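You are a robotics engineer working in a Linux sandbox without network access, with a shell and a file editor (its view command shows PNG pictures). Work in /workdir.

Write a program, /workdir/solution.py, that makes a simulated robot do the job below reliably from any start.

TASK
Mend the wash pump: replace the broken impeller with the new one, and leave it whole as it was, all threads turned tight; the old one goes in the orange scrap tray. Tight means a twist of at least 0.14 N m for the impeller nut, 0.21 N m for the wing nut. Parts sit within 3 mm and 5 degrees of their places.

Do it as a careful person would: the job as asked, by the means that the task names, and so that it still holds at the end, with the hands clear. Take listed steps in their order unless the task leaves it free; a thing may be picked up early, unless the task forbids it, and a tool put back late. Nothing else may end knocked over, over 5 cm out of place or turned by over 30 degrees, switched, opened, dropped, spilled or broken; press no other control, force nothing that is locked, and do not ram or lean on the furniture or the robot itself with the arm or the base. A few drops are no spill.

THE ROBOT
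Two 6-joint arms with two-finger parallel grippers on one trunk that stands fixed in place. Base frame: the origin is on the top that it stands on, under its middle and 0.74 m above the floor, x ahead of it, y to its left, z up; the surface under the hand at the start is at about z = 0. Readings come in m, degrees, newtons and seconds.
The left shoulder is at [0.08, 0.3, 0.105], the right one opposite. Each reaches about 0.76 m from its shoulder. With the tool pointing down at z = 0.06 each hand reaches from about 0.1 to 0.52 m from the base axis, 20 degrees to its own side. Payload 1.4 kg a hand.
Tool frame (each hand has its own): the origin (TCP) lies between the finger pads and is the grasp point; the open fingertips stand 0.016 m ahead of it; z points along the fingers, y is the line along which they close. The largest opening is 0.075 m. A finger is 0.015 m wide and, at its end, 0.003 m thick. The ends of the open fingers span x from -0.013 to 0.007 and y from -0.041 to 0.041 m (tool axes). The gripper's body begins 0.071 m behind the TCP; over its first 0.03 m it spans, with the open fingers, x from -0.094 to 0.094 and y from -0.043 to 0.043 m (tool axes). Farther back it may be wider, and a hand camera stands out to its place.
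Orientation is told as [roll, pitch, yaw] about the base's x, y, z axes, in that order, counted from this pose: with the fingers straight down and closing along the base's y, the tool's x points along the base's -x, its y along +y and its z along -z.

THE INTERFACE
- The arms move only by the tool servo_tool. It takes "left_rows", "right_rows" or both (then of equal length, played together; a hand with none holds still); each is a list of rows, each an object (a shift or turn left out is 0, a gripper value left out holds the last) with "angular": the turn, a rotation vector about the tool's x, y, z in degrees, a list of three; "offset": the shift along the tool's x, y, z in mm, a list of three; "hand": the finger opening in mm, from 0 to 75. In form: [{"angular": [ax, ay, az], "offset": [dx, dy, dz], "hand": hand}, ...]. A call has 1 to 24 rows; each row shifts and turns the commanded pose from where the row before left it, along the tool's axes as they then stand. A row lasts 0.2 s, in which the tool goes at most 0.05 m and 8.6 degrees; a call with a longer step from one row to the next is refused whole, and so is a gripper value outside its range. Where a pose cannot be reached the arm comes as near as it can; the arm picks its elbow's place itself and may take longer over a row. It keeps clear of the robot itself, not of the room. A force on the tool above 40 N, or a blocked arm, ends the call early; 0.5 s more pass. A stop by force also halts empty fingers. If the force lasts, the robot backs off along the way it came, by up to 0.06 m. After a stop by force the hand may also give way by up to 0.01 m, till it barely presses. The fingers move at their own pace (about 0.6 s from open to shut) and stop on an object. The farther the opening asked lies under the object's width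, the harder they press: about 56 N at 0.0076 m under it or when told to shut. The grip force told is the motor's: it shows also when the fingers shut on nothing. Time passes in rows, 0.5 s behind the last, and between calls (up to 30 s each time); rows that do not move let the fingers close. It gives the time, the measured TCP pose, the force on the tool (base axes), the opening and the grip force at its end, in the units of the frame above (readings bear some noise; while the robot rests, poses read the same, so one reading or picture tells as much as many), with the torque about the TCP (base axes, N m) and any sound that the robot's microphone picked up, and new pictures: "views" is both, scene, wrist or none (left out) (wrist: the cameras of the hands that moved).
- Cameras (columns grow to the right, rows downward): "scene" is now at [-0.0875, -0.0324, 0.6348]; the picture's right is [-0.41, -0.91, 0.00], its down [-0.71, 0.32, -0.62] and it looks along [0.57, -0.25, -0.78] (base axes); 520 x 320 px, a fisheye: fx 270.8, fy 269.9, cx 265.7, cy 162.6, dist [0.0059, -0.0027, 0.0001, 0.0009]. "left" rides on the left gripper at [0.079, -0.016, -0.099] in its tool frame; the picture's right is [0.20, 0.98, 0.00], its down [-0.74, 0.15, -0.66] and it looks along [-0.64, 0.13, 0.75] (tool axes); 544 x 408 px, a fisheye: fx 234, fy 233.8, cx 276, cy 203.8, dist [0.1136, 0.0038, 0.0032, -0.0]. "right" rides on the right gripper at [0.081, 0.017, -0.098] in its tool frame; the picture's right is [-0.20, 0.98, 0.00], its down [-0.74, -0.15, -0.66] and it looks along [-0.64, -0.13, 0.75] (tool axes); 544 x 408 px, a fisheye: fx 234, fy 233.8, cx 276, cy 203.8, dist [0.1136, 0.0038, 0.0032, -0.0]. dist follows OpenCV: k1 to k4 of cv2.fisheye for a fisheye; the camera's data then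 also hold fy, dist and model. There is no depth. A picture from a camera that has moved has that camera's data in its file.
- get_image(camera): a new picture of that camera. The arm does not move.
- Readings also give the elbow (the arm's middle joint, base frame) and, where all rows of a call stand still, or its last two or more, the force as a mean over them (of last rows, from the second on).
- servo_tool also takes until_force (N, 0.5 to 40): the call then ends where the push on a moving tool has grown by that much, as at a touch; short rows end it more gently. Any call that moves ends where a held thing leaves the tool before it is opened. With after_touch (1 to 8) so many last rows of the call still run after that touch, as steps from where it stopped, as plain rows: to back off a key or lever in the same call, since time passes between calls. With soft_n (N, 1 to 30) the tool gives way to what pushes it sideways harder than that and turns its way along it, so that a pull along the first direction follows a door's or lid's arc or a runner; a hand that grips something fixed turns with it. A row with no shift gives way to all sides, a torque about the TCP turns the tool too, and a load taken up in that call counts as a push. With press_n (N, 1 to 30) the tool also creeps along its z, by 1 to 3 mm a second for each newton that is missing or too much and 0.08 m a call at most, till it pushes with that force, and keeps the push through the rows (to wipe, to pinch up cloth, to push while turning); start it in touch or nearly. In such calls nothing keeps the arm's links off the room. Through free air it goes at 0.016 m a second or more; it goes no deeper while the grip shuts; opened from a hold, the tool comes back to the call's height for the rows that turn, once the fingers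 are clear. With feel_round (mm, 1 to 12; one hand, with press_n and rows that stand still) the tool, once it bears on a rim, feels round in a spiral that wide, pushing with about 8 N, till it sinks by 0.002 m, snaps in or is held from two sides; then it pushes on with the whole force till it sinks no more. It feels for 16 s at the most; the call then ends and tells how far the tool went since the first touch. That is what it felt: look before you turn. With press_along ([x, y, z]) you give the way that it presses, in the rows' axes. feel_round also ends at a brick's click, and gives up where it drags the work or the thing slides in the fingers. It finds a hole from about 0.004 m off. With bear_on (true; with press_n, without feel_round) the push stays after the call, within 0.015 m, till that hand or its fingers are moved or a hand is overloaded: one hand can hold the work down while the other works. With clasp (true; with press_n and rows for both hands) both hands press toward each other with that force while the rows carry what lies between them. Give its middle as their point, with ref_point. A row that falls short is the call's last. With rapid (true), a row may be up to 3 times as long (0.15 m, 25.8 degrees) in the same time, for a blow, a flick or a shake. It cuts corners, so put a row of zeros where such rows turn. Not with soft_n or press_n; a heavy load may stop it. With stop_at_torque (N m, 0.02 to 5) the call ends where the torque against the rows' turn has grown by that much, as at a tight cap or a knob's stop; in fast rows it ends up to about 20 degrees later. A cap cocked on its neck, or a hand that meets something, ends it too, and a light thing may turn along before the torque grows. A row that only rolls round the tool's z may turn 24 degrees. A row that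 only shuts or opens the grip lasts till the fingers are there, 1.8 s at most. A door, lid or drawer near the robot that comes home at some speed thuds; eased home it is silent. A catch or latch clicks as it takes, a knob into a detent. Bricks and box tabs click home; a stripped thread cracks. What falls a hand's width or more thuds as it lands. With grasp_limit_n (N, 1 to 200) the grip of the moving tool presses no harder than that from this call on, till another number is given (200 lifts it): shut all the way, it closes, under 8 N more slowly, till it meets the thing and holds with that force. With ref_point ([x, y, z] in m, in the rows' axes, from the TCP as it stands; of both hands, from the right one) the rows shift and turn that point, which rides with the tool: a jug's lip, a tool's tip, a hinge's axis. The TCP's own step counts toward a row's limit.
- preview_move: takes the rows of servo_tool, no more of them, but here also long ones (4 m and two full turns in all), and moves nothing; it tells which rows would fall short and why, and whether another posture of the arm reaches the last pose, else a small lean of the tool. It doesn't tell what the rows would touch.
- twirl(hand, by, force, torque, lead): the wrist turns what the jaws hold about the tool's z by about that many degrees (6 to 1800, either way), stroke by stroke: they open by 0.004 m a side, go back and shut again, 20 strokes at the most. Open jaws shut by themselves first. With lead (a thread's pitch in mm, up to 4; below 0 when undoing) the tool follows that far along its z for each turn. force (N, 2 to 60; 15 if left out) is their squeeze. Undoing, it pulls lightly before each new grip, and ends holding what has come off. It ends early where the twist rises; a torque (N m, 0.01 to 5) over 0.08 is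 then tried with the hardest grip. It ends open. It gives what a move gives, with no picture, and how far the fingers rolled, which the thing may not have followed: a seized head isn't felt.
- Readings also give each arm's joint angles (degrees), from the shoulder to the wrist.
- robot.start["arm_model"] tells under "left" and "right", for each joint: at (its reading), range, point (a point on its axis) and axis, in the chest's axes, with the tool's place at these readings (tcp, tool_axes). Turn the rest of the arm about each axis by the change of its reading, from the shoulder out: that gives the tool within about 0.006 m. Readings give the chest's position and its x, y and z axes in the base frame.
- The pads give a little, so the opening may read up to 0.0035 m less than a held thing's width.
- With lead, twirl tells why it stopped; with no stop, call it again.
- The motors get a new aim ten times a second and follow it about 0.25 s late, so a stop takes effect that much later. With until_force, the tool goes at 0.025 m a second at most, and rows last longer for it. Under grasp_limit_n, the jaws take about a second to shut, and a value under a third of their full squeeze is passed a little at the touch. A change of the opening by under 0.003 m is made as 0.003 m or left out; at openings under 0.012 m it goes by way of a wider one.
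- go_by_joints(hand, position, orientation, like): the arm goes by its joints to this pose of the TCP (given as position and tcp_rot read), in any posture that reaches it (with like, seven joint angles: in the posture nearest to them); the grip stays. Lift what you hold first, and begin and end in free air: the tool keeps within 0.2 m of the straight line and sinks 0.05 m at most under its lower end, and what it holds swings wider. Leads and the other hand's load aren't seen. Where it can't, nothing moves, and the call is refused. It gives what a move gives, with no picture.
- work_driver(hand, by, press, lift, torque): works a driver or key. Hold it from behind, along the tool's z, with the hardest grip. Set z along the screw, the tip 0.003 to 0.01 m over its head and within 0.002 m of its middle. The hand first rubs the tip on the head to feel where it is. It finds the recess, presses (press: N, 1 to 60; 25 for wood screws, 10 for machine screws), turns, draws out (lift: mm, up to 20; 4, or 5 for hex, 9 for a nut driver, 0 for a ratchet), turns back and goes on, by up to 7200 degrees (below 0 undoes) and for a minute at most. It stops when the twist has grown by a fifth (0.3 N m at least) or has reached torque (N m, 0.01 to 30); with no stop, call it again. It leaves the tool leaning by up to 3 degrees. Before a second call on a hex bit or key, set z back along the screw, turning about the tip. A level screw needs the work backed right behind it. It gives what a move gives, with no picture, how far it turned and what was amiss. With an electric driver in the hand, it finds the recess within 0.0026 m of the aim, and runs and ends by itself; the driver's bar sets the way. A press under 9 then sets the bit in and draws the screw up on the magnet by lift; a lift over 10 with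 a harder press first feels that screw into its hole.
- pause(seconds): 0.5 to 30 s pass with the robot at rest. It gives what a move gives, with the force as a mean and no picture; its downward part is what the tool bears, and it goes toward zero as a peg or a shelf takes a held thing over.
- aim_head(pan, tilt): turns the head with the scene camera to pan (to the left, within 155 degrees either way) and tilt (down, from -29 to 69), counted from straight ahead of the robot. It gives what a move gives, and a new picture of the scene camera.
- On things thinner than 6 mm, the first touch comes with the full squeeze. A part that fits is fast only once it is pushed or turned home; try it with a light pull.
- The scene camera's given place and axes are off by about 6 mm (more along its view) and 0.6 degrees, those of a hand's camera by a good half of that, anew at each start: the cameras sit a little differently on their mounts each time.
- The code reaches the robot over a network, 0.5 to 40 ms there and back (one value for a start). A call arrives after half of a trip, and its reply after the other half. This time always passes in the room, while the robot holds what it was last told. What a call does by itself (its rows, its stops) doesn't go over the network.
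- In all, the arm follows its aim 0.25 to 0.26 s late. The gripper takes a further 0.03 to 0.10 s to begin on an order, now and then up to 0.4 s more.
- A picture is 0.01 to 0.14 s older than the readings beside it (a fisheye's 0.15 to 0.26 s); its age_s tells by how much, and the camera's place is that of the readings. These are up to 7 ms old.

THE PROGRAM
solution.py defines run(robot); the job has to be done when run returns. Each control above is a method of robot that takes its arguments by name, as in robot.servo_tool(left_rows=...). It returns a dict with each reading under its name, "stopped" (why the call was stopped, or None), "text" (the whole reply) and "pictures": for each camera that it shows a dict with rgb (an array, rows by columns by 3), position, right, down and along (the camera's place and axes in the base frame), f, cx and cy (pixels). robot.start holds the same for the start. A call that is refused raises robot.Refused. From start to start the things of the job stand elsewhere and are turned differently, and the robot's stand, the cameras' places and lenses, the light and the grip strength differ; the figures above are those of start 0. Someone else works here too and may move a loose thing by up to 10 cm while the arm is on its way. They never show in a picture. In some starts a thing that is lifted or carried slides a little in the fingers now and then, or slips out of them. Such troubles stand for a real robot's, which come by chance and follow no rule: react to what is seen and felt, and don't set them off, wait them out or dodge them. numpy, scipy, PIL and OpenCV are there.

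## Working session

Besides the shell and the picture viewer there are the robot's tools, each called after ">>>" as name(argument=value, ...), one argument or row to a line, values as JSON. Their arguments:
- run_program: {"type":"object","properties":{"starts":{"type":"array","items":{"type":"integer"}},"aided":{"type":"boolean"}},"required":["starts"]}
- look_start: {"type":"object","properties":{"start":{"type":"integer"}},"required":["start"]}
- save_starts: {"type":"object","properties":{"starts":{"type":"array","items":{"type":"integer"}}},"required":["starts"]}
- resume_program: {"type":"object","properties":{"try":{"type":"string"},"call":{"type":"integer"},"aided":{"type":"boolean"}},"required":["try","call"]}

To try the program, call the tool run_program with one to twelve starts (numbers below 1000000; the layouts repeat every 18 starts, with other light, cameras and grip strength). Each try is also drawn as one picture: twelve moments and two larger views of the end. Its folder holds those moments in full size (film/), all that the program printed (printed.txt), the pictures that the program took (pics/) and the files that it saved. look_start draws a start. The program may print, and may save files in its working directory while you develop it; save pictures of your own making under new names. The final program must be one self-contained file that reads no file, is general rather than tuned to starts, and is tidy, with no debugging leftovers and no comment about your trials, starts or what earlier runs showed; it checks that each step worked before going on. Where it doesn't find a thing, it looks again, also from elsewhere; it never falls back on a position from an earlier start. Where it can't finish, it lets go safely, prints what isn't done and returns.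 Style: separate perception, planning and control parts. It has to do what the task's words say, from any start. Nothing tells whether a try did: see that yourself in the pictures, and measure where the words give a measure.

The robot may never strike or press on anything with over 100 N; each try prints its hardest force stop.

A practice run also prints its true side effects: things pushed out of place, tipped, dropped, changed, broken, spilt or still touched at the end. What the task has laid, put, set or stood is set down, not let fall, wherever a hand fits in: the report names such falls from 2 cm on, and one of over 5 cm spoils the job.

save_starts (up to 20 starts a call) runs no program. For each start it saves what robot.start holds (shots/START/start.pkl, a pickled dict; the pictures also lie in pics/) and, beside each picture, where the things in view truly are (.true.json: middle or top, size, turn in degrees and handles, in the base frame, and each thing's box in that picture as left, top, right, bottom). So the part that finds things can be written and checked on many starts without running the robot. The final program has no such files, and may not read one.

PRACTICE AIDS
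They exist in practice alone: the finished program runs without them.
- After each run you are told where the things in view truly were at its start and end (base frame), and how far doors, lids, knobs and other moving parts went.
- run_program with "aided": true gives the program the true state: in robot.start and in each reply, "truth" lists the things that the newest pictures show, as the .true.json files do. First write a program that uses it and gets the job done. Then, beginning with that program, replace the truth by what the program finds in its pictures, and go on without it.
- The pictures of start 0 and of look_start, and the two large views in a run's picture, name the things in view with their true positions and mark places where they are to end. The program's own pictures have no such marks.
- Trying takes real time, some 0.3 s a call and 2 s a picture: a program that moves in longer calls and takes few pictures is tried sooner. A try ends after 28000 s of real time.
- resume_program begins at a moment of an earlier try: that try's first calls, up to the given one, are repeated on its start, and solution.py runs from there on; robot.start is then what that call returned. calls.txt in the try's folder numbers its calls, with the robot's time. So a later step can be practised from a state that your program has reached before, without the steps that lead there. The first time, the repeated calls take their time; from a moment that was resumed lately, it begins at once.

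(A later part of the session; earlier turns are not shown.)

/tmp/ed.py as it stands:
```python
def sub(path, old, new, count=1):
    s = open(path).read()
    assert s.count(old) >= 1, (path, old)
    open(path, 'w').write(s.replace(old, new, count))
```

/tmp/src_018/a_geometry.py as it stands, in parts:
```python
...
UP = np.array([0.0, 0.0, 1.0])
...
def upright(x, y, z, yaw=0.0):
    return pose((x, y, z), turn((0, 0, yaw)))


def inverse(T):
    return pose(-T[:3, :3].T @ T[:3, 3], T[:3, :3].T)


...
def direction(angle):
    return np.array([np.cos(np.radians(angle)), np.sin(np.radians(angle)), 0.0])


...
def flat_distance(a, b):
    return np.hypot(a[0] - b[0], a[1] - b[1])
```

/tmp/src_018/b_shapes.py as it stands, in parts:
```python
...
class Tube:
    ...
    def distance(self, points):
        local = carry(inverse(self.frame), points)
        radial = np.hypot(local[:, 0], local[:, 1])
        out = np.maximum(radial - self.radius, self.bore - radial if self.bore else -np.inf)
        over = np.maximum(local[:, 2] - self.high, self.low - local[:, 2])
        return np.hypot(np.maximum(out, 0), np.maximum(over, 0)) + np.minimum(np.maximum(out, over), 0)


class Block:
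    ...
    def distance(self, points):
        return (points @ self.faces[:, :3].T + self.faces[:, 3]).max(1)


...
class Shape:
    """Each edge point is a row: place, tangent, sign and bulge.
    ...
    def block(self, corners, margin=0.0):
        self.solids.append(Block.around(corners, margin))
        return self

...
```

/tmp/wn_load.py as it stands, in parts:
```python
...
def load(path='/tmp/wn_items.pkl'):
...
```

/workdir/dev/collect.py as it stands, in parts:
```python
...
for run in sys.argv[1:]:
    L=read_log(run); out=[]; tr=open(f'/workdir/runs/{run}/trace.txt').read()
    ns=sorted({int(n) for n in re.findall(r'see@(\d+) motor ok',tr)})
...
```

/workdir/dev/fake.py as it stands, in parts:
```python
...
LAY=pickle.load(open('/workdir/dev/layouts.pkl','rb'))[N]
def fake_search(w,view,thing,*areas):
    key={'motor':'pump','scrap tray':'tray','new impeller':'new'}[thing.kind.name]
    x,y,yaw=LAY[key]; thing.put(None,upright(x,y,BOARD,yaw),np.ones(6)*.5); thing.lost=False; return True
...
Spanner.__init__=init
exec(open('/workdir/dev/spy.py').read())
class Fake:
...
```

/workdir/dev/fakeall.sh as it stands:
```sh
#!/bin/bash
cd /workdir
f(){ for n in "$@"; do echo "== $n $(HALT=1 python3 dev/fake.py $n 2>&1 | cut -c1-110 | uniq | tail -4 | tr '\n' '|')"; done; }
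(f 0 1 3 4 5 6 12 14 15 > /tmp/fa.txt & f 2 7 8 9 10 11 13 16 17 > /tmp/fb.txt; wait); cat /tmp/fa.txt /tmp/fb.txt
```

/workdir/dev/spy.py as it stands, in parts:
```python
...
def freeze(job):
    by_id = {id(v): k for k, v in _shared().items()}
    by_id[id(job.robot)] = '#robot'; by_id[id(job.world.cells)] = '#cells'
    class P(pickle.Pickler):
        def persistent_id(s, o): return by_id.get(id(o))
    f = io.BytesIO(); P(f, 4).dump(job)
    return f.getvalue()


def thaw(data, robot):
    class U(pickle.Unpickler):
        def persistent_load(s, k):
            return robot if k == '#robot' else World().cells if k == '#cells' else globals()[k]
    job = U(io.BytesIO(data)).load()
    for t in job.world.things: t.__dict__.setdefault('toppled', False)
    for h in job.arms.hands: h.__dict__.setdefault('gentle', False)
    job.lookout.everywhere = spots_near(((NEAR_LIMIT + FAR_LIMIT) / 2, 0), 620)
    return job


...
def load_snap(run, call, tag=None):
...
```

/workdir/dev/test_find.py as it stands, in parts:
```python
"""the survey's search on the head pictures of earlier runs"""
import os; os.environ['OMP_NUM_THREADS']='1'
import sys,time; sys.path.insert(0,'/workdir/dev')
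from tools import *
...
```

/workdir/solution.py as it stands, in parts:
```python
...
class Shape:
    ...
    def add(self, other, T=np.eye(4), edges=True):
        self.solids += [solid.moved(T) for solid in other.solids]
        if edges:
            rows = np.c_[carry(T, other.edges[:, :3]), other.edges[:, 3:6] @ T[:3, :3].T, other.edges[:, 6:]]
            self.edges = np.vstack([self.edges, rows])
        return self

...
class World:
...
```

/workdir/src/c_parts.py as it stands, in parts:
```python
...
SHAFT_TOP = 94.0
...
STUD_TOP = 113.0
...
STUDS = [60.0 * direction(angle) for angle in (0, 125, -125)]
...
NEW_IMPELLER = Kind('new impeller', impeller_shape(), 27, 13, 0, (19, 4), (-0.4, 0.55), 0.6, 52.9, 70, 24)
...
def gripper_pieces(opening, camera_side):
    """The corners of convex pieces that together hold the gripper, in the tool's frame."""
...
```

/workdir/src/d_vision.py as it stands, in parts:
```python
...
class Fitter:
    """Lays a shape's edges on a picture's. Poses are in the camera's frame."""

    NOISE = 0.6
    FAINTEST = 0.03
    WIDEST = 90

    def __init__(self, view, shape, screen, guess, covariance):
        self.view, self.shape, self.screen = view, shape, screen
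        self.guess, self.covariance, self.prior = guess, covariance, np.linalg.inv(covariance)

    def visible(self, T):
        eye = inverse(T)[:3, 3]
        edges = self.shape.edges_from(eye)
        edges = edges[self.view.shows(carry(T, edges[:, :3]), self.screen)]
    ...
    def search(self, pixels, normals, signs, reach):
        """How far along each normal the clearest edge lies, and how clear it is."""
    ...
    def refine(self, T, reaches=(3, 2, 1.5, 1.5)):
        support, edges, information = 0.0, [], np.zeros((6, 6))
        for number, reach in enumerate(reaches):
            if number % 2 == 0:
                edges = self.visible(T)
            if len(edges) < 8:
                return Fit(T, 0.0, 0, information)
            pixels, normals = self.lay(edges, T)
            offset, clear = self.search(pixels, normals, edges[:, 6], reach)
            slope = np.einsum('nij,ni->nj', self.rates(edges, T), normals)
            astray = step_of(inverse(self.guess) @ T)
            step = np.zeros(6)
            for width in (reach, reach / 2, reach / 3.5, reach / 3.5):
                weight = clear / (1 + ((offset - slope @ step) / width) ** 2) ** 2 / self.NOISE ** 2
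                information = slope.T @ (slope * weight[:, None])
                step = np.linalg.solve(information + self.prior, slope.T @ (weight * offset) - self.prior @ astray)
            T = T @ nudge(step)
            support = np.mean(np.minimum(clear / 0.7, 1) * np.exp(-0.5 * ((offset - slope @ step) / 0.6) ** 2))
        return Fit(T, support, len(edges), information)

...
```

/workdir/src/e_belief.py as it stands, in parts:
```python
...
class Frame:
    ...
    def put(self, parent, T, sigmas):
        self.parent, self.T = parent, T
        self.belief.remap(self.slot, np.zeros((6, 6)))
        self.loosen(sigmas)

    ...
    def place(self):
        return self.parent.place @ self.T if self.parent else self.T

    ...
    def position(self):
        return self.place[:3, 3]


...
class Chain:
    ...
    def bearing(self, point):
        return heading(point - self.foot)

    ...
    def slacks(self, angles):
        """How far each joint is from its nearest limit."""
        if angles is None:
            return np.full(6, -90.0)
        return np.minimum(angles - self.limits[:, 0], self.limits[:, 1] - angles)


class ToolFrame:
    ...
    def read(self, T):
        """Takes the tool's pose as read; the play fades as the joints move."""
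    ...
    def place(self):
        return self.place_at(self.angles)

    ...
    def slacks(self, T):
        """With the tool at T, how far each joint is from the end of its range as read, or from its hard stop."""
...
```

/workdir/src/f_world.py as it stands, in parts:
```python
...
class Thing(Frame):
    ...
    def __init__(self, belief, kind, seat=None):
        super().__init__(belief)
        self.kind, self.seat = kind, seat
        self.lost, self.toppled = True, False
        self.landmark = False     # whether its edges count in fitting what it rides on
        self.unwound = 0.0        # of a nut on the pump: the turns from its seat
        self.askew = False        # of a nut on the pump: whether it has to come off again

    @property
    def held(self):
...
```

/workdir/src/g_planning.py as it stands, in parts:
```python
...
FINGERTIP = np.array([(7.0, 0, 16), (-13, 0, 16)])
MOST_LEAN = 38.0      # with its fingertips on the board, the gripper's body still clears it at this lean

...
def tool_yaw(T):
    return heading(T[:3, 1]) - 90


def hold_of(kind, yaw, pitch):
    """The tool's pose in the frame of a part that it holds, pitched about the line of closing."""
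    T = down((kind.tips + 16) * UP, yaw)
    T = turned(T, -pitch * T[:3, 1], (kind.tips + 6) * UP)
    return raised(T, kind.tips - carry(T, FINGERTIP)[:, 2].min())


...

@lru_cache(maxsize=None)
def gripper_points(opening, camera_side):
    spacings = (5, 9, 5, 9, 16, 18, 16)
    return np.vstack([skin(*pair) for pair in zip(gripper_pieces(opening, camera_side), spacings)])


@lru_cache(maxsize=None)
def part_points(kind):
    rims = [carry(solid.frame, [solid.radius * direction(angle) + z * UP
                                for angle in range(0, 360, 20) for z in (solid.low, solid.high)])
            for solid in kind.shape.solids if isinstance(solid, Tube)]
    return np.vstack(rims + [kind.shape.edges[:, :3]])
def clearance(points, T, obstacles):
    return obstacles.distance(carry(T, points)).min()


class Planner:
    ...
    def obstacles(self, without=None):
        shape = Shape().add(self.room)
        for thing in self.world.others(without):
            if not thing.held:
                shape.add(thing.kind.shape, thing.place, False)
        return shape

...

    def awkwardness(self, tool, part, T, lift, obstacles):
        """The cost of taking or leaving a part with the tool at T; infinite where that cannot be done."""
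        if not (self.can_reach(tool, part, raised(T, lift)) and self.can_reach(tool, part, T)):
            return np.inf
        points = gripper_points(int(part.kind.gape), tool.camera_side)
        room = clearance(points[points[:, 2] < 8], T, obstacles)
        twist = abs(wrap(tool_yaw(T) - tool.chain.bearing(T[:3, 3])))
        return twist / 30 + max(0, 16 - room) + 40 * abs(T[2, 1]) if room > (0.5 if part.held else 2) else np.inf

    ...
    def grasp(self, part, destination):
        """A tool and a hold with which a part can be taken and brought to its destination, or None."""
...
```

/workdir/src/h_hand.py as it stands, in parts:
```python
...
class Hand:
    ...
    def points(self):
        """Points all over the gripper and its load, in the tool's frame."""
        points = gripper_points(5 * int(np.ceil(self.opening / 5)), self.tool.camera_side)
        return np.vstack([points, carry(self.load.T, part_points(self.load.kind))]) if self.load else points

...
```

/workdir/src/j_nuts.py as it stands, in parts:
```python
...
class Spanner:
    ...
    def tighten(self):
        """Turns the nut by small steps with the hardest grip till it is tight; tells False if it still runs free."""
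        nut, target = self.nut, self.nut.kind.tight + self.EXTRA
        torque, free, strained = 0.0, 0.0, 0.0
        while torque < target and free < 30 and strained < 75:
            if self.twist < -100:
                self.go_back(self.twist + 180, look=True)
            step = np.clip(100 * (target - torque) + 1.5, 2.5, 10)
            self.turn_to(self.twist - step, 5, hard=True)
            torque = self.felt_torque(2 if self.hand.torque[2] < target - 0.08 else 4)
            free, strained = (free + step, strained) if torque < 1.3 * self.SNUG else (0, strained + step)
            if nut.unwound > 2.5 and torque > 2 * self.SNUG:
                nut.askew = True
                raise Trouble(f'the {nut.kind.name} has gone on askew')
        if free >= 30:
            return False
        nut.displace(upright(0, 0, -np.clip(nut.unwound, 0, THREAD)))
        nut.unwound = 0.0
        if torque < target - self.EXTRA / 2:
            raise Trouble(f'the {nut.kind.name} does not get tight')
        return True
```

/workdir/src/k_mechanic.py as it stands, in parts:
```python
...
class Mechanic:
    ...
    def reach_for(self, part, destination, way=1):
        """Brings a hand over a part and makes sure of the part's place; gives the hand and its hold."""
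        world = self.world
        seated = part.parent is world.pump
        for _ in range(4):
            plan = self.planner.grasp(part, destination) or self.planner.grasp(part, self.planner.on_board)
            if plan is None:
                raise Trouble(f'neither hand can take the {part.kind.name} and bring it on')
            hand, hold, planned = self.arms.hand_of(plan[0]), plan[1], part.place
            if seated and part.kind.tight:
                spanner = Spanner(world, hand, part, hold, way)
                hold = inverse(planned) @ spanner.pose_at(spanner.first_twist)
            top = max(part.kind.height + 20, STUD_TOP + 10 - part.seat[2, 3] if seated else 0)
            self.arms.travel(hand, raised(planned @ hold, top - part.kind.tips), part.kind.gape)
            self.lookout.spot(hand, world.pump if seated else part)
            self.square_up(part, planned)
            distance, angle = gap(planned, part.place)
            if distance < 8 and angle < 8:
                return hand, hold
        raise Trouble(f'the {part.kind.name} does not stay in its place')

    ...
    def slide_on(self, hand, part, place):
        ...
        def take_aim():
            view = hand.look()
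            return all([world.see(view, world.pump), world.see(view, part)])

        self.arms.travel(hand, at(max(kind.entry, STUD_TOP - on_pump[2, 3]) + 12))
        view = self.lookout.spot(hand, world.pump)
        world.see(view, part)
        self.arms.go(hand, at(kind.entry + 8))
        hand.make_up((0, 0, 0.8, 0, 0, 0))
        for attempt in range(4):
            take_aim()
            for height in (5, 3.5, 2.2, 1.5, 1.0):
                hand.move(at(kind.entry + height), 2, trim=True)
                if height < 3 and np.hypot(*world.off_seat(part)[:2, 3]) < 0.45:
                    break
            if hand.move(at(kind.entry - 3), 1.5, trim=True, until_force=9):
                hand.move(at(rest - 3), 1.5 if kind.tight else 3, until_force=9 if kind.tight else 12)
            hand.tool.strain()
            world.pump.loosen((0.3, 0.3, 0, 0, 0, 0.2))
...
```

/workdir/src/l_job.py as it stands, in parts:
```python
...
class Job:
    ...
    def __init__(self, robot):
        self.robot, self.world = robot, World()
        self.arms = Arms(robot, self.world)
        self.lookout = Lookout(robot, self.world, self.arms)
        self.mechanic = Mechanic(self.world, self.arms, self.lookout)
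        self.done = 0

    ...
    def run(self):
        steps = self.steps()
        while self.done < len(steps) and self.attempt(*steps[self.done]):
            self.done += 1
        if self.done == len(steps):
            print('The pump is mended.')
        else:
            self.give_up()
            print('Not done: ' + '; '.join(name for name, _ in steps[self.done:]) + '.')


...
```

```bash
cd /workdir && cp -r src /tmp/src_026 && cat > /tmp/e2.py <<'EOF'
import sys; sys.path.insert(0,'/tmp')
from ed import sub
sub('src/d_vision.py', """    WIDEST = 90
""", """    FEWEST = 25           # fewer edge points than this can be met by chance
    WIDEST = 90
""")
s=open('src/d_vision.py').read(); assert s.count('len(edges) < 8')==2
open('src/d_vision.py','w').write(s.replace('len(edges) < 8','len(edges) < self.FEWEST'))
sub('src/g_planning.py', """MOST_LEAN = 38.0 """, """PIN_TOPS = [stud + STUD_TOP * UP for stud in STUDS] + [SHAFT_TOP * UP]
MOST_LEAN = 38.0 """)
sub('src/g_planning.py', """@lru_cache(maxsize=None)
def part_points(kind):""", '''@lru_cache(maxsize=None)
def gripper_bulk(camera_side):
    """The gripper without its fingers."""
    shape = Shape()
    for piece in gripper_pieces(0, camera_side)[4:]:
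        shape.block(piece)
    return shape


@lru_cache(maxsize=None)
def part_points(kind):''')
sub('src/g_planning.py', """        room = clearance(points[points[:, 2] < 8], T, obstacles)
""", """        room = min(clearance(points[points[:, 2] < 8], T, obstacles), self.room_from_pins(tool, T))
""")
sub('src/g_planning.py', """    def awkwardness(self, tool, part, T, lift, obstacles):""", '''    def room_from_pins(self, tool, T):
        """The pump's pins are thin enough to pass between the gripper's points, so they get a test of their own."""
        return clearance(PIN_TOPS, inverse(T) @ self.world.pump.place, gripper_bulk(tool.camera_side)) - 3

    def awkwardness(self, tool, part, T, lift, obstacles):''')
EOF
python3 /tmp/e2.py && cat > /tmp/moved.py <<'EOF'
"""can the new impeller be planned for wherever it may be moved to?"""
import os; os.environ['OMP_NUM_THREADS']='1'
import sys,re; sys.path.insert(0,'/workdir/dev'); from tools import *
G=env(); globals().update(G); np.set_printoptions(precision=0,suppress=True)
rng=np.random.default_rng(1)
for run in sys.argv[1:]:
    n=int(re.search(r'step 9 .*? at call (\d+)',open(f'/workdir/runs/{run}/trace.txt').read())[1]); d=load_snap(run,n,'step')
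    job=thaw(d,None); w=job.world; P=job.arms.planner; home=w.new.position.copy(); out=[]; tight=[]; tried=0
    for k in range(60):
        p=home+(rng.uniform(30,100)*direction(rng.uniform(0,360)) if k else 0)
        if P.obstacles(w.new).distance([p+z*UP for z in (3,10,62)]).min()<27+10 or not 110<p[0]<400: continue
        if flat_distance(p,w.pump.position)<72+27+10: continue
        w.new.put(None,upright(*p),np.ones(6)); plan=P.grasp(w.new,P.on_pump) or P.grasp(w.new,P.on_board); tried+=1
        if plan is None: out.append((p[:2]-w.pump.position[:2]).round().tolist())
        else:
            T=w.new.place@plan[1]; r=P.room_from_pins(plan[0],T); tight.append(r)
            if k==0: print(run,'home: yaw',round(tool_yaw(T)),'side',plan[0].camera_side,'pins',round(r,1))
    print('   ',tried,'places; no plan at',out,'; least room',np.sort(tight)[:4],flush=True)
EOF
(python3 /tmp/moved.py 026_start10{5,0,1,2,3,4} > /tmp/f1.txt 2>&1 & python3 /tmp/moved.py 026_start1{06,07,08,09,10,11} > /tmp/f2.txt 2>&1; wait); cat /tmp/f1.txt /tmp/f2.txt
```

```text
026_start105 home: yaw -76 side -1 pins 18.5
    26 places; no plan at [] ; least room [ 4.  4.  6. 11.]
026_start100 home: yaw 55 side 1 pins 25.3
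    32 places; no plan at [] ; least room [16. 16. 17. 18.]
026_start101 home: yaw -229 side 1 pins 16.3
    38 places; no plan at [] ; least room [ 4.  9. 11. 11.]
026_start102 home: yaw -32 side 1 pins 9.3
    18 places; no plan at [[-115.0, -108.0]] ; least room [3. 5. 5. 6.]
026_start103 home: yaw -40 side 1 pins 8.7
    32 places; no plan at [] ; least room [5. 7. 8. 9.]
026_start104 home: yaw 29 side 1 pins 22.9
    27 places; no plan at [] ; least room [ 2.  4.  7. 13.]
026_start106 home: yaw 26 side 1 pins 31.7
    40 places; no plan at [] ; least room [ 7.  9. 10. 10.]
026_start107 home: yaw -34 side 1 pins 11.0
    37 places; no plan at [] ; least room [ 4. 11. 14. 17.]
026_start108 home: yaw -16 side 1 pins 20.4
    30 places; no plan at [] ; least room [ 2.  6.  6. 11.]
026_start109 home: yaw 5 side 1 pins 57.6
    19 places; no plan at [] ; least room [16. 16. 19. 20.]
026_start110 home: yaw 32 side 1 pins 34.0
    17 places; no plan at [] ; least room [ 6.  6. 13. 15.]
026_start111 home: yaw 12 side 1 pins 33.8
    27 places; no plan at [] ; least room [ 4. 10. 16. 17.]
```

```bash
cd /workdir && cat > /tmp/one.py <<'EOF'
import os; os.environ['OMP_NUM_THREADS']='1'
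import sys,re; sys.path.insert(0,'/workdir/dev'); from tools import *
G=env(); globals().update(G); np.set_printoptions(precision=0,suppress=True,linewidth=200)
run='026_start102'
n=int(re.search(r'step 9 .*? at call (\d+)',open(f'/workdir/runs/{run}/trace.txt').read())[1]); job=thaw(load_snap(run,n,'step'),None); w=job.world; P=job.arms.planner
print([(t.kind.name,t.position.round().tolist()) for t in w.things])
p=w.pump.position+[-115,-108,0]; w.new.put(None,upright(*p),np.ones(6)); ob=P.obstacles(w.new)
for tool in P.tools:
    for pitch in (-8,0,8,18,30):
        row=[]
        for tw in range(-150,151,15):
            T=w.new.place@hold_of(NEW_IMPELLER,tool.chain.bearing(p)+tw,pitch); pts=gripper_points(70,tool.camera_side)
            row.append(f"{tool.slacks(T).min():.0f}/{clearance(pts[pts[:,2]<8],T,ob):.0f}/{P.room_from_pins(tool,T):.0f}")
        print(tool.camera_side,pitch,' '.join(row))
EOF
python3 /tmp/one.py
```

```text
[('motor', [259.0, -97.0, 8.0]), ('scrap tray', [217.0, -395.0, 8.0]), ('new impeller', [182.0, -235.0, 8.0]), ('housing', [229.0, 64.0, 8.0]), ('guide ring', [274.0, -280.0, 8.0]), ('impeller nut', [379.0, -445.0, 8.0]), ('old impeller', [217.0, -394.0, 13.0]), ('wing nut', [364.0, -251.0, 7.0]), ('wing nut', [363.0, -311.0, 8.0]), ('wing nut', [364.0, -371.0, 8.0])]
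-1 -8 -27/-0/11 -11/-4/35 6/-12/32 11/-28/15 -90/-42/2 -90/-51/10 -90/-43/12 -90/-42/21 -90/-49/44 -90/-41/64 -90/-49/48 -90/-32/27 -90/-23/29 -90/-18/24 -90/-3/12 -90/-8/-5 -90/-27/-11 11/-29/-15 4/-21/-13 -12/-20/-18 -29/-11/-5
-1 0 -29/-4/11 -13/-4/21 3/-12/32 6/-27/15 -90/-34/-7 -90/-40/-3 -90/-31/-1 -90/-30/21 -90/-37/44 -90/-38/55 -90/-46/33 -90/-32/27 -90/-22/29 -90/-22/24 -90/-12/12 -90/-8/2 -90/-31/-8 6/-43/1 2/-34/3 -14/-33/-2 -30/-19/0
-1 8 -30/-5/11 -15/-4/6 -5/-12/29 -88/-24/15 -90/-31/-7 -90/-30/-19 -90/-20/-5 -90/-19/21 -90/-27/44 -90/-32/40 -90/-37/18 -90/-32/27 -90/-23/29 -90/-22/24 -90/-22/12 -90/-9/11 -90/-31/6 -88/-55/15 -5/-47/16 -16/-46/11 -32/-24/0
-1 18 -90/-5/11 -90/-4/6 -90/-11/9 -90/-13/15 -90/-21/-7 7/-14/-18 17/-5/-5 24/-4/20 29/-12/33 32/-21/20 33/-21/18 32/-30/27 29/-22/29 24/-22/24 17/-29/12 7/-26/11 -90/-31/20 -90/-57/28 -90/-57/30 -90/-56/25 -90/-24/14
-1 30 -90/-5/11 -90/-4/6 -90/-5/-6 -90/-5/2 -90/-15/-7 15/-15/-9 31/-15/-5 42/-8/19 51/0/9 56/-2/4 57/-5/18 56/-17/27 51/-23/29 42/-22/24 30/-30/27 14/-38/20 -90/-31/32 -90/-59/40 -90/-55/41 -90/-56/37 -90/-24/27
1 -8 -6/-50/16 14/-39/33 22/-20/34 25/-7/11 27/-3/9 28/2/-0 28/1/-15 28/-2/-4 28/-2/-17 28/-16/-13 28/-19/-15 28/-24/-9 28/-29/-4 28/-20/13 28/-0/24 28/-10/29 27/-21/27 24/-25/49 22/-38/63 14/-53/43 -6/-50/19
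1 0 -18/-42/16 1/-33/33 17/-20/19 25/-7/11 26/-3/9 28/-2/-0 29/2/-6 30/-1/-1 31/-5/-2 32/-27/3 32/-33/1 32/-37/-8 31/-43/1 30/-20/13 29/-2/24 27/-18/29 26/-21/27 24/-25/35 18/-38/56 1/-42/43 -18/-42/19
1 8 -28/-33/16 -11/-24/28 5/-20/6 21/-7/11 26/-3/9 26/-7/-0 27/-5/8 27/-1/1 27/-7/12 27/-35/16 27/-46/14 27/-49/6 27/-47/12 27/-20/13 27/-16/24 26/-24/29 26/-21/27 22/-25/20 6/-37/41 -10/-30/43 -27/-33/19
1 18 -36/-19/16 -23/-19/8 -8/-14/6 6/-7/11 22/-3/9 25/-7/3 24/-16/19 23/-11/15 22/-7/26 22/-37/30 22/-58/28 22/-61/20 22/-46/12 23/-20/13 24/-28/24 26/-25/29 23/-21/27 7/-25/18 -8/-29/21 -22/-19/37 -35/-19/19
1 30 -44/0/1 -34/-5/-5 -23/-2/6 -10/-6/11 3/-3/9 19/-7/19 22/-20/19 20/-30/28 17/-23/37 16/-37/41 16/-58/39 16/-59/32 18/-46/19 20/-36/26 23/-37/24 19/-25/29 4/-21/27 -9/-23/18 -21/-11/3 -32/-5/10 -42/0/19
```

```bash
cd /workdir && cat > /tmp/e3.py <<'EOF'
import sys; sys.path.insert(0,'/tmp')
from ed import sub
s=open('src/a_geometry.py').read()
open('src/a_geometry.py','w').write('''"""Mends the wash pump: takes it apart, scraps the broken impeller, fits the new one and screws all tight again.

Perception fits the parts' edges to the pictures, and keeps the parts' places and the arms' errors in one filter.
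Planning chooses the hand, the hold, a free place on the board and a clear way.
Control moves the arms, works the nuts, and checks each step by sight and by touch.
"""

'''+s)
sub('src/l_job.py', "        self.robot, self.world = robot, World()\n", "        self.world = World()\n")
sub('dev/spy.py', "by_id[id(job.robot)]", "by_id[id(job.lookout.head.robot)]")
sub('dev/spy.py', "    for h in job.arms.hands: h.__dict__.setdefault('gentle', False)\n", "    for h in job.arms.hands: h.__dict__.setdefault('gentle', False); h.chain.__dict__.setdefault('foot', h.chain.points[0] * (1, 1, 0))\n")
EOF
python3 /tmp/e3.py; ./mk.sh; python3 - <<'EOF'
import ast,collections
src=open('/workdir/solution.py').read(); tree=ast.parse(src)
loads=collections.Counter(); stores=set()
for n in ast.walk(tree):
    if isinstance(n,ast.Name): (loads.update([n.id]) if isinstance(n.ctx,ast.Load) else stores.add(n.id))
    elif isinstance(n,ast.Attribute): (loads.update([n.attr]) if isinstance(n.ctx,ast.Load) else stores.add(n.attr))
    elif isinstance(n,(ast.FunctionDef,ast.ClassDef)): stores.add(n.name)
    elif isinstance(n,ast.alias): stores.add(n.asname or n.name)
print('never read:',sorted(s for s in stores if not loads[s]))
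for f in ast.walk(tree):
    if isinstance(f,ast.FunctionDef):
        used={n.id for n in ast.walk(f) if isinstance(n,ast.Name) and isinstance(n.ctx,ast.Load)}
        made={n.id for n in ast.walk(f) if isinstance(n,ast.Name) and isinstance(n.ctx,ast.Store)}|{a.arg for a in f.args.args}
        if made-used-{'_','self','cls'}: print(f.name,made-used-{'_','self','cls'})
EOF
grep -n -i "open(\|pickle\|truth\|debug\|todo\|trial\|start [0-9]" solution.py; awk 'length>120' solution.py; sed -n 1,60p dev/fake.py; grep -n "job.robot\|JOB.robot" dev/*.py
```

```text
2229 solution.py
never read: ['_']
slide_on {'attempt'}
"""A kinematic stand-in for the robot, to catch slips of the pen before a real try. usage: fake.py layout"""
import os; os.environ['OMP_NUM_THREADS']='1'; os.environ['OPENBLAS_NUM_THREADS']='1'
import pickle,json,sys,numpy as np
sys.path.insert(0,'/workdir/dev'); from tools import load_src
N=int(sys.argv[1]); REAL=len(sys.argv)>2
exec(load_src())
TRUTH={}
for f in ('scene','right','left'):
    for t in json.load(open(f'/workdir/shots/{N}/pics/000_{f}.true.json'))['things']: TRUTH.setdefault(t['name'],t)
LAY=pickle.load(open('/workdir/dev/layouts.pkl','rb'))[N]
def fake_search(w,view,thing,*areas):
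    key={'motor':'pump','scrap tray':'tray','new impeller':'new'}[thing.kind.name]
    x,y,yaw=LAY[key]; thing.put(None,upright(x,y,BOARD,yaw),np.ones(6)*.5); thing.lost=False; return True
def fake_map(w,view,within=None):
    c=w.cells; ok=(abs(c[:,0]-270)<143)&(abs(c[:,1]-LAY['pump'][1])<408)
    w.bare[:]=ok
real_see=World.see
def fake_see(w,view,thing):
    if REAL: real_see(w,view,thing)
    return True
World.search=fake_search; World.map_board=fake_map; World.see=fake_see; _sf=World.see_fingers; World.see_fingers=lambda *a:(_sf(*a),True)[1]
if not REAL: World.turn_scores=lambda w,v,t:np.eye(36)[(N*7+int(t.seat[1,3]))%36]
NUT=[None]
_init=Spanner.__init__
def init(s,*a): _init(s,*a); NUT[0]=s
Spanner.__init__=init
exec(open('/workdir/dev/spy.py').read())
class Fake:
    class Refused(Exception): pass
    def __init__(s,n):
        s.start=pickle.load(open(f'/workdir/shots/{n}/start.pkl','rb'))
        s.r={k:v for k,v in s.start.items() if k!='pictures'}; s.T={}; s.M={}; s.t=0; s.w={}
        for h in ('left','right'):
            s.T[h]=pose(np.array(s.r[h+'_position'])*1000,Rotation.from_euler('xyz',s.r[h+'_tcp_rot'],degrees=True).as_matrix()@TOOL_DOWN); s.M[h]=inverse(s.T[h])@camera_pose(s.start['pictures'][h])
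    def reply(s):
        for h,T in s.T.items(): s.r[h+'_position']=T[:3,3]/1000; s.r[h+'_tcp_rot']=Rotation.from_matrix(T[:3,:3]@TOOL_DOWN).as_euler('xyz',degrees=True)
        s.r['t']=s.t; s.r['text']=''; return dict(s.r)
    def servo_tool(s,**kw):
        s.r['stopped']=None
        for h in s.T:
            rows=kw.get(h+'_rows',[]); assert len(rows)<=24; k=3 if kw.get('rapid') else 1
            rolled=0
            for r in rows:
                o,a=r.get('offset',[0,0,0]),r.get('angular',[0,0,0]); assert np.linalg.norm(o)<=50*k and np.linalg.norm(a)<=8.6*k,r
                assert all(type(x) is float for x in list(o)+list(a)) or not ('offset' in r),r
                s.T[h]=s.T[h]@nudge(np.r_[o,a]); s.t+=.2; rolled+=a[2]
                if 'hand' in r:
                    assert 0<=r['hand']<=75; tip=carry(s.T[h],(0,0,14))
                    near=[t for t in JOB.world.things if t.kind.width and not t.lost and np.linalg.norm(carry(t.place,t.kind.tips*UP)-tip)<9]
                    near=min(near,key=lambda t:np.linalg.norm(carry(t.place,t.kind.tips*UP)-tip)).kind.width if near else 0
                    s.r[h+'_opening']=max(r['hand'],near)/1000; s.r[h+'_grasp_force']=np.clip(7.4*(near-r['hand']),0,53); s.t+=.4
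                if 'stop_at_torque' in kw and NUT[0].nut.unwound-rolled/360<0.1: s.r['stopped']='torque'; break
            if rows:
                sp=NUT[0]; tz=0
                if sp and s.r[h+'_grasp_force']>5 and flat_distance(sp.nut.position,s.T[h][:3,3])<10: tz=0.05+max(0,(0.05-(sp.nut.unwound-rolled/360)))*2.3
                s.r[h+'_wrist_torque']=[0,0,tz]
        s.t+=.5; return s.reply()
    def go_by_joints(s,hand,position,orientation,like):
        s.T[hand]=pose(np.array(position)*1000,Rotation.from_euler('xyz',orientation,degrees=True).as_matrix()@TOOL_DOWN); s.r['stopped']=None; s.t+=.8; return s.reply()
    def get_image(s,camera):
```

```bash
cd /workdir && python3 - <<'EOF'
import sys; sys.path.insert(0,'/tmp')
from ed import sub
sub('src/k_mechanic.py', "        for attempt in range(4):\n            take_aim()", "        for _ in range(4):\n            take_aim()")
sub('dev/fake.py', "def fake_search(", "if os.environ.get('LAY'): LAY=json.loads(os.environ['LAY'])\ndef fake_search(")
import pickle; L=pickle.load(open('dev/layouts.pkl','rb')); print(L[0],L[15])
EOF
dev/fakeall.sh 2>&1 | tail -20
f(){ for l in "$@"; do echo "== $l $(LAY="$l" HALT=1 python3 dev/fake.py 3 2>&1 | cut -c1-110 | uniq | tail -3 | tr '\n' '|')"; done; }
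(f '{"pump":[260,100,0],"tray":[250,-210,0],"new":[170,-40,0]}' '{"pump":[260,-50,0],"tray":[230,-300,30],"new":[125,-130,0]}' '{"pump":[260,0,0],"tray":[250,290,20],"new":[190,150,0]}' > /tmp/f1.txt & f '{"pump":[260,-100,0],"tray":[270,-350,40],"new":[290,-240,0]}' '{"pump":[270,20,25],"tray":[250,-280,0],"new":[200,-130,0]}' '{"pump":[260,100,0],"tray":[210,-160,10],"new":[130,20,0]}' > /tmp/f2.txt; wait); cat /tmp/f1.txt /tmp/f2.txt
```

```text
{'pump': (260.0, -100.0, 0.0), 'tray': (229.0, -386.0, 171.0), 'new': (222.0, -261.0, 57.0)} {'pump': (260.0, 50.0, 0.0), 'tray': (206.0, -212.0, -86.0), 'new': (138.0, -25.0, 31.0)}
== 0 The pump is mended.|t 1251 calls 745 cpu 23|
== 1 The pump is mended.|t 1275 calls 752 cpu 23|
== 3 The pump is mended.|t 1301 calls 767 cpu 24|
== 4 The pump is mended.|t 1293 calls 760 cpu 23|
== 5 The pump is mended.|t 1255 calls 750 cpu 22|
== 6 The pump is mended.|t 1278 calls 752 cpu 23|
== 12 The pump is mended.|t 1249 calls 744 cpu 21|
== 14 The pump is mended.|t 1290 calls 760 cpu 23|
== 15 The pump is mended.|t 1255 calls 746 cpu 21|
== 2 The pump is mended.|t 1297 calls 762 cpu 25|
== 7 The pump is mended.|t 1293 calls 762 cpu 24|
== 8 The pump is mended.|t 1278 calls 755 cpu 24|
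== 9 The pump is mended.|t 1294 calls 761 cpu 23|
== 10 The pump is mended.|t 1288 calls 760 cpu 24|
== 11 The pump is mended.|t 1281 calls 753 cpu 23|
== 13 The pump is mended.|t 1293 calls 758 cpu 23|
== 16 The pump is mended.|t 1256 calls 748 cpu 20|
== 17 The pump is mended.|t 1281 calls 756 cpu 22|
== {"pump":[260,100,0],"tray":[250,-210,0],"new":[170,-40,0]} The pump is mended.|t 1254 calls 747 cpu 23|
== {"pump":[260,-50,0],"tray":[230,-300,30],"new":[125,-130,0]} The pump is mended.|t 1258 calls 746 cpu 21|
== {"pump":[260,0,0],"tray":[250,290,20],"new":[190,150,0]} The pump is mended.|t 1289 calls 765 cpu 22|
== {"pump":[260,-100,0],"tray":[270,-350,40],"new":[290,-240,0]} The pump is mended.|t 1266 calls 747 cpu 22|
== {"pump":[270,20,25],"tray":[250,-280,0],"new":[200,-130,0]} The pump is mended.|t 1289 calls 760 cpu 22|
== {"pump":[260,100,0],"tray":[210,-160,10],"new":[130,20,0]} The pump is mended.|t 1239 calls 741 cpu 21|
```

```bash
cd /workdir && tail -3 runs/026_start111/calls.txt | cut -c1-200; python3 - <<'EOF'
import sys; sys.path.insert(0,'/tmp')
from ed import sub
sub('src/f_world.py', """        self.askew = False        # of a nut on the pump: whether it has to come off again
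""", """        self.askew = False        # of a nut on the pump: whether it has to come off again
        self.torque = 0.0         # of a nut on the pump: the torque that was read in tightening it
""")
sub('src/j_nuts.py', """        nut.unwound = 0.0
        if torque <""", """        nut.unwound, nut.torque = 0.0, torque
        if torque <""")
sub('src/l_job.py', """            print('The pump is mended.')
""", """            torques = ', '.join(f'{nut.kind.name} {nut.torque:.2f}' for nut in [self.world.cap] + self.world.nuts)
            print(f'The pump is mended. Tightened to (N m): {torques}.')
""")
EOF
HALT=1 python3 dev/fake.py 15 | tail -2; ./mk.sh; awk 'length>120' solution.py; grep -c "" solution.py; tail -22 solution.py; md5sum solution.py; cp solution.py /tmp/final_candidate.py
```

```text
741 1379.9 s get_image
742 1380.9 s go_by_joints
743 1384.2 s servo_tool
The pump is mended. Tightened to (N m): impeller nut 0.27, wing nut 0.34, wing nut 0.34, wing nut 0.34.
t 1255 calls 746 cpu 23
2231 solution.py
2231
        """Sets down what a hand still holds and takes the hands away."""
        for hand in self.arms.hands:
            if hand.load:
                self.attempt(f'set down the {hand.load.kind.name}', partial(self.take_off, hand.load))
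            if hand.load:
                self.attempt(f'let go of the {hand.load.kind.name}', partial(self.mechanic.lay_down, hand))
        self.attempt('take the hands away', self.withdraw)

    def run(self):
        steps = self.steps()
        while self.done < len(steps) and self.attempt(*steps[self.done]):
            self.done += 1
        if self.done == len(steps):
            torques = ', '.join(f'{nut.kind.name} {nut.torque:.2f}' for nut in [self.world.cap] + self.world.nuts)
            print(f'The pump is mended. Tightened to (N m): {torques}.')
        else:
            self.give_up()
            print('Not done: ' + '; '.join(name for name, _ in steps[self.done:]) + '.')


def run(robot):
    Job(robot).run()
d498c539859f32ebeee6fc1e9cd8e5f0  solution.py
```

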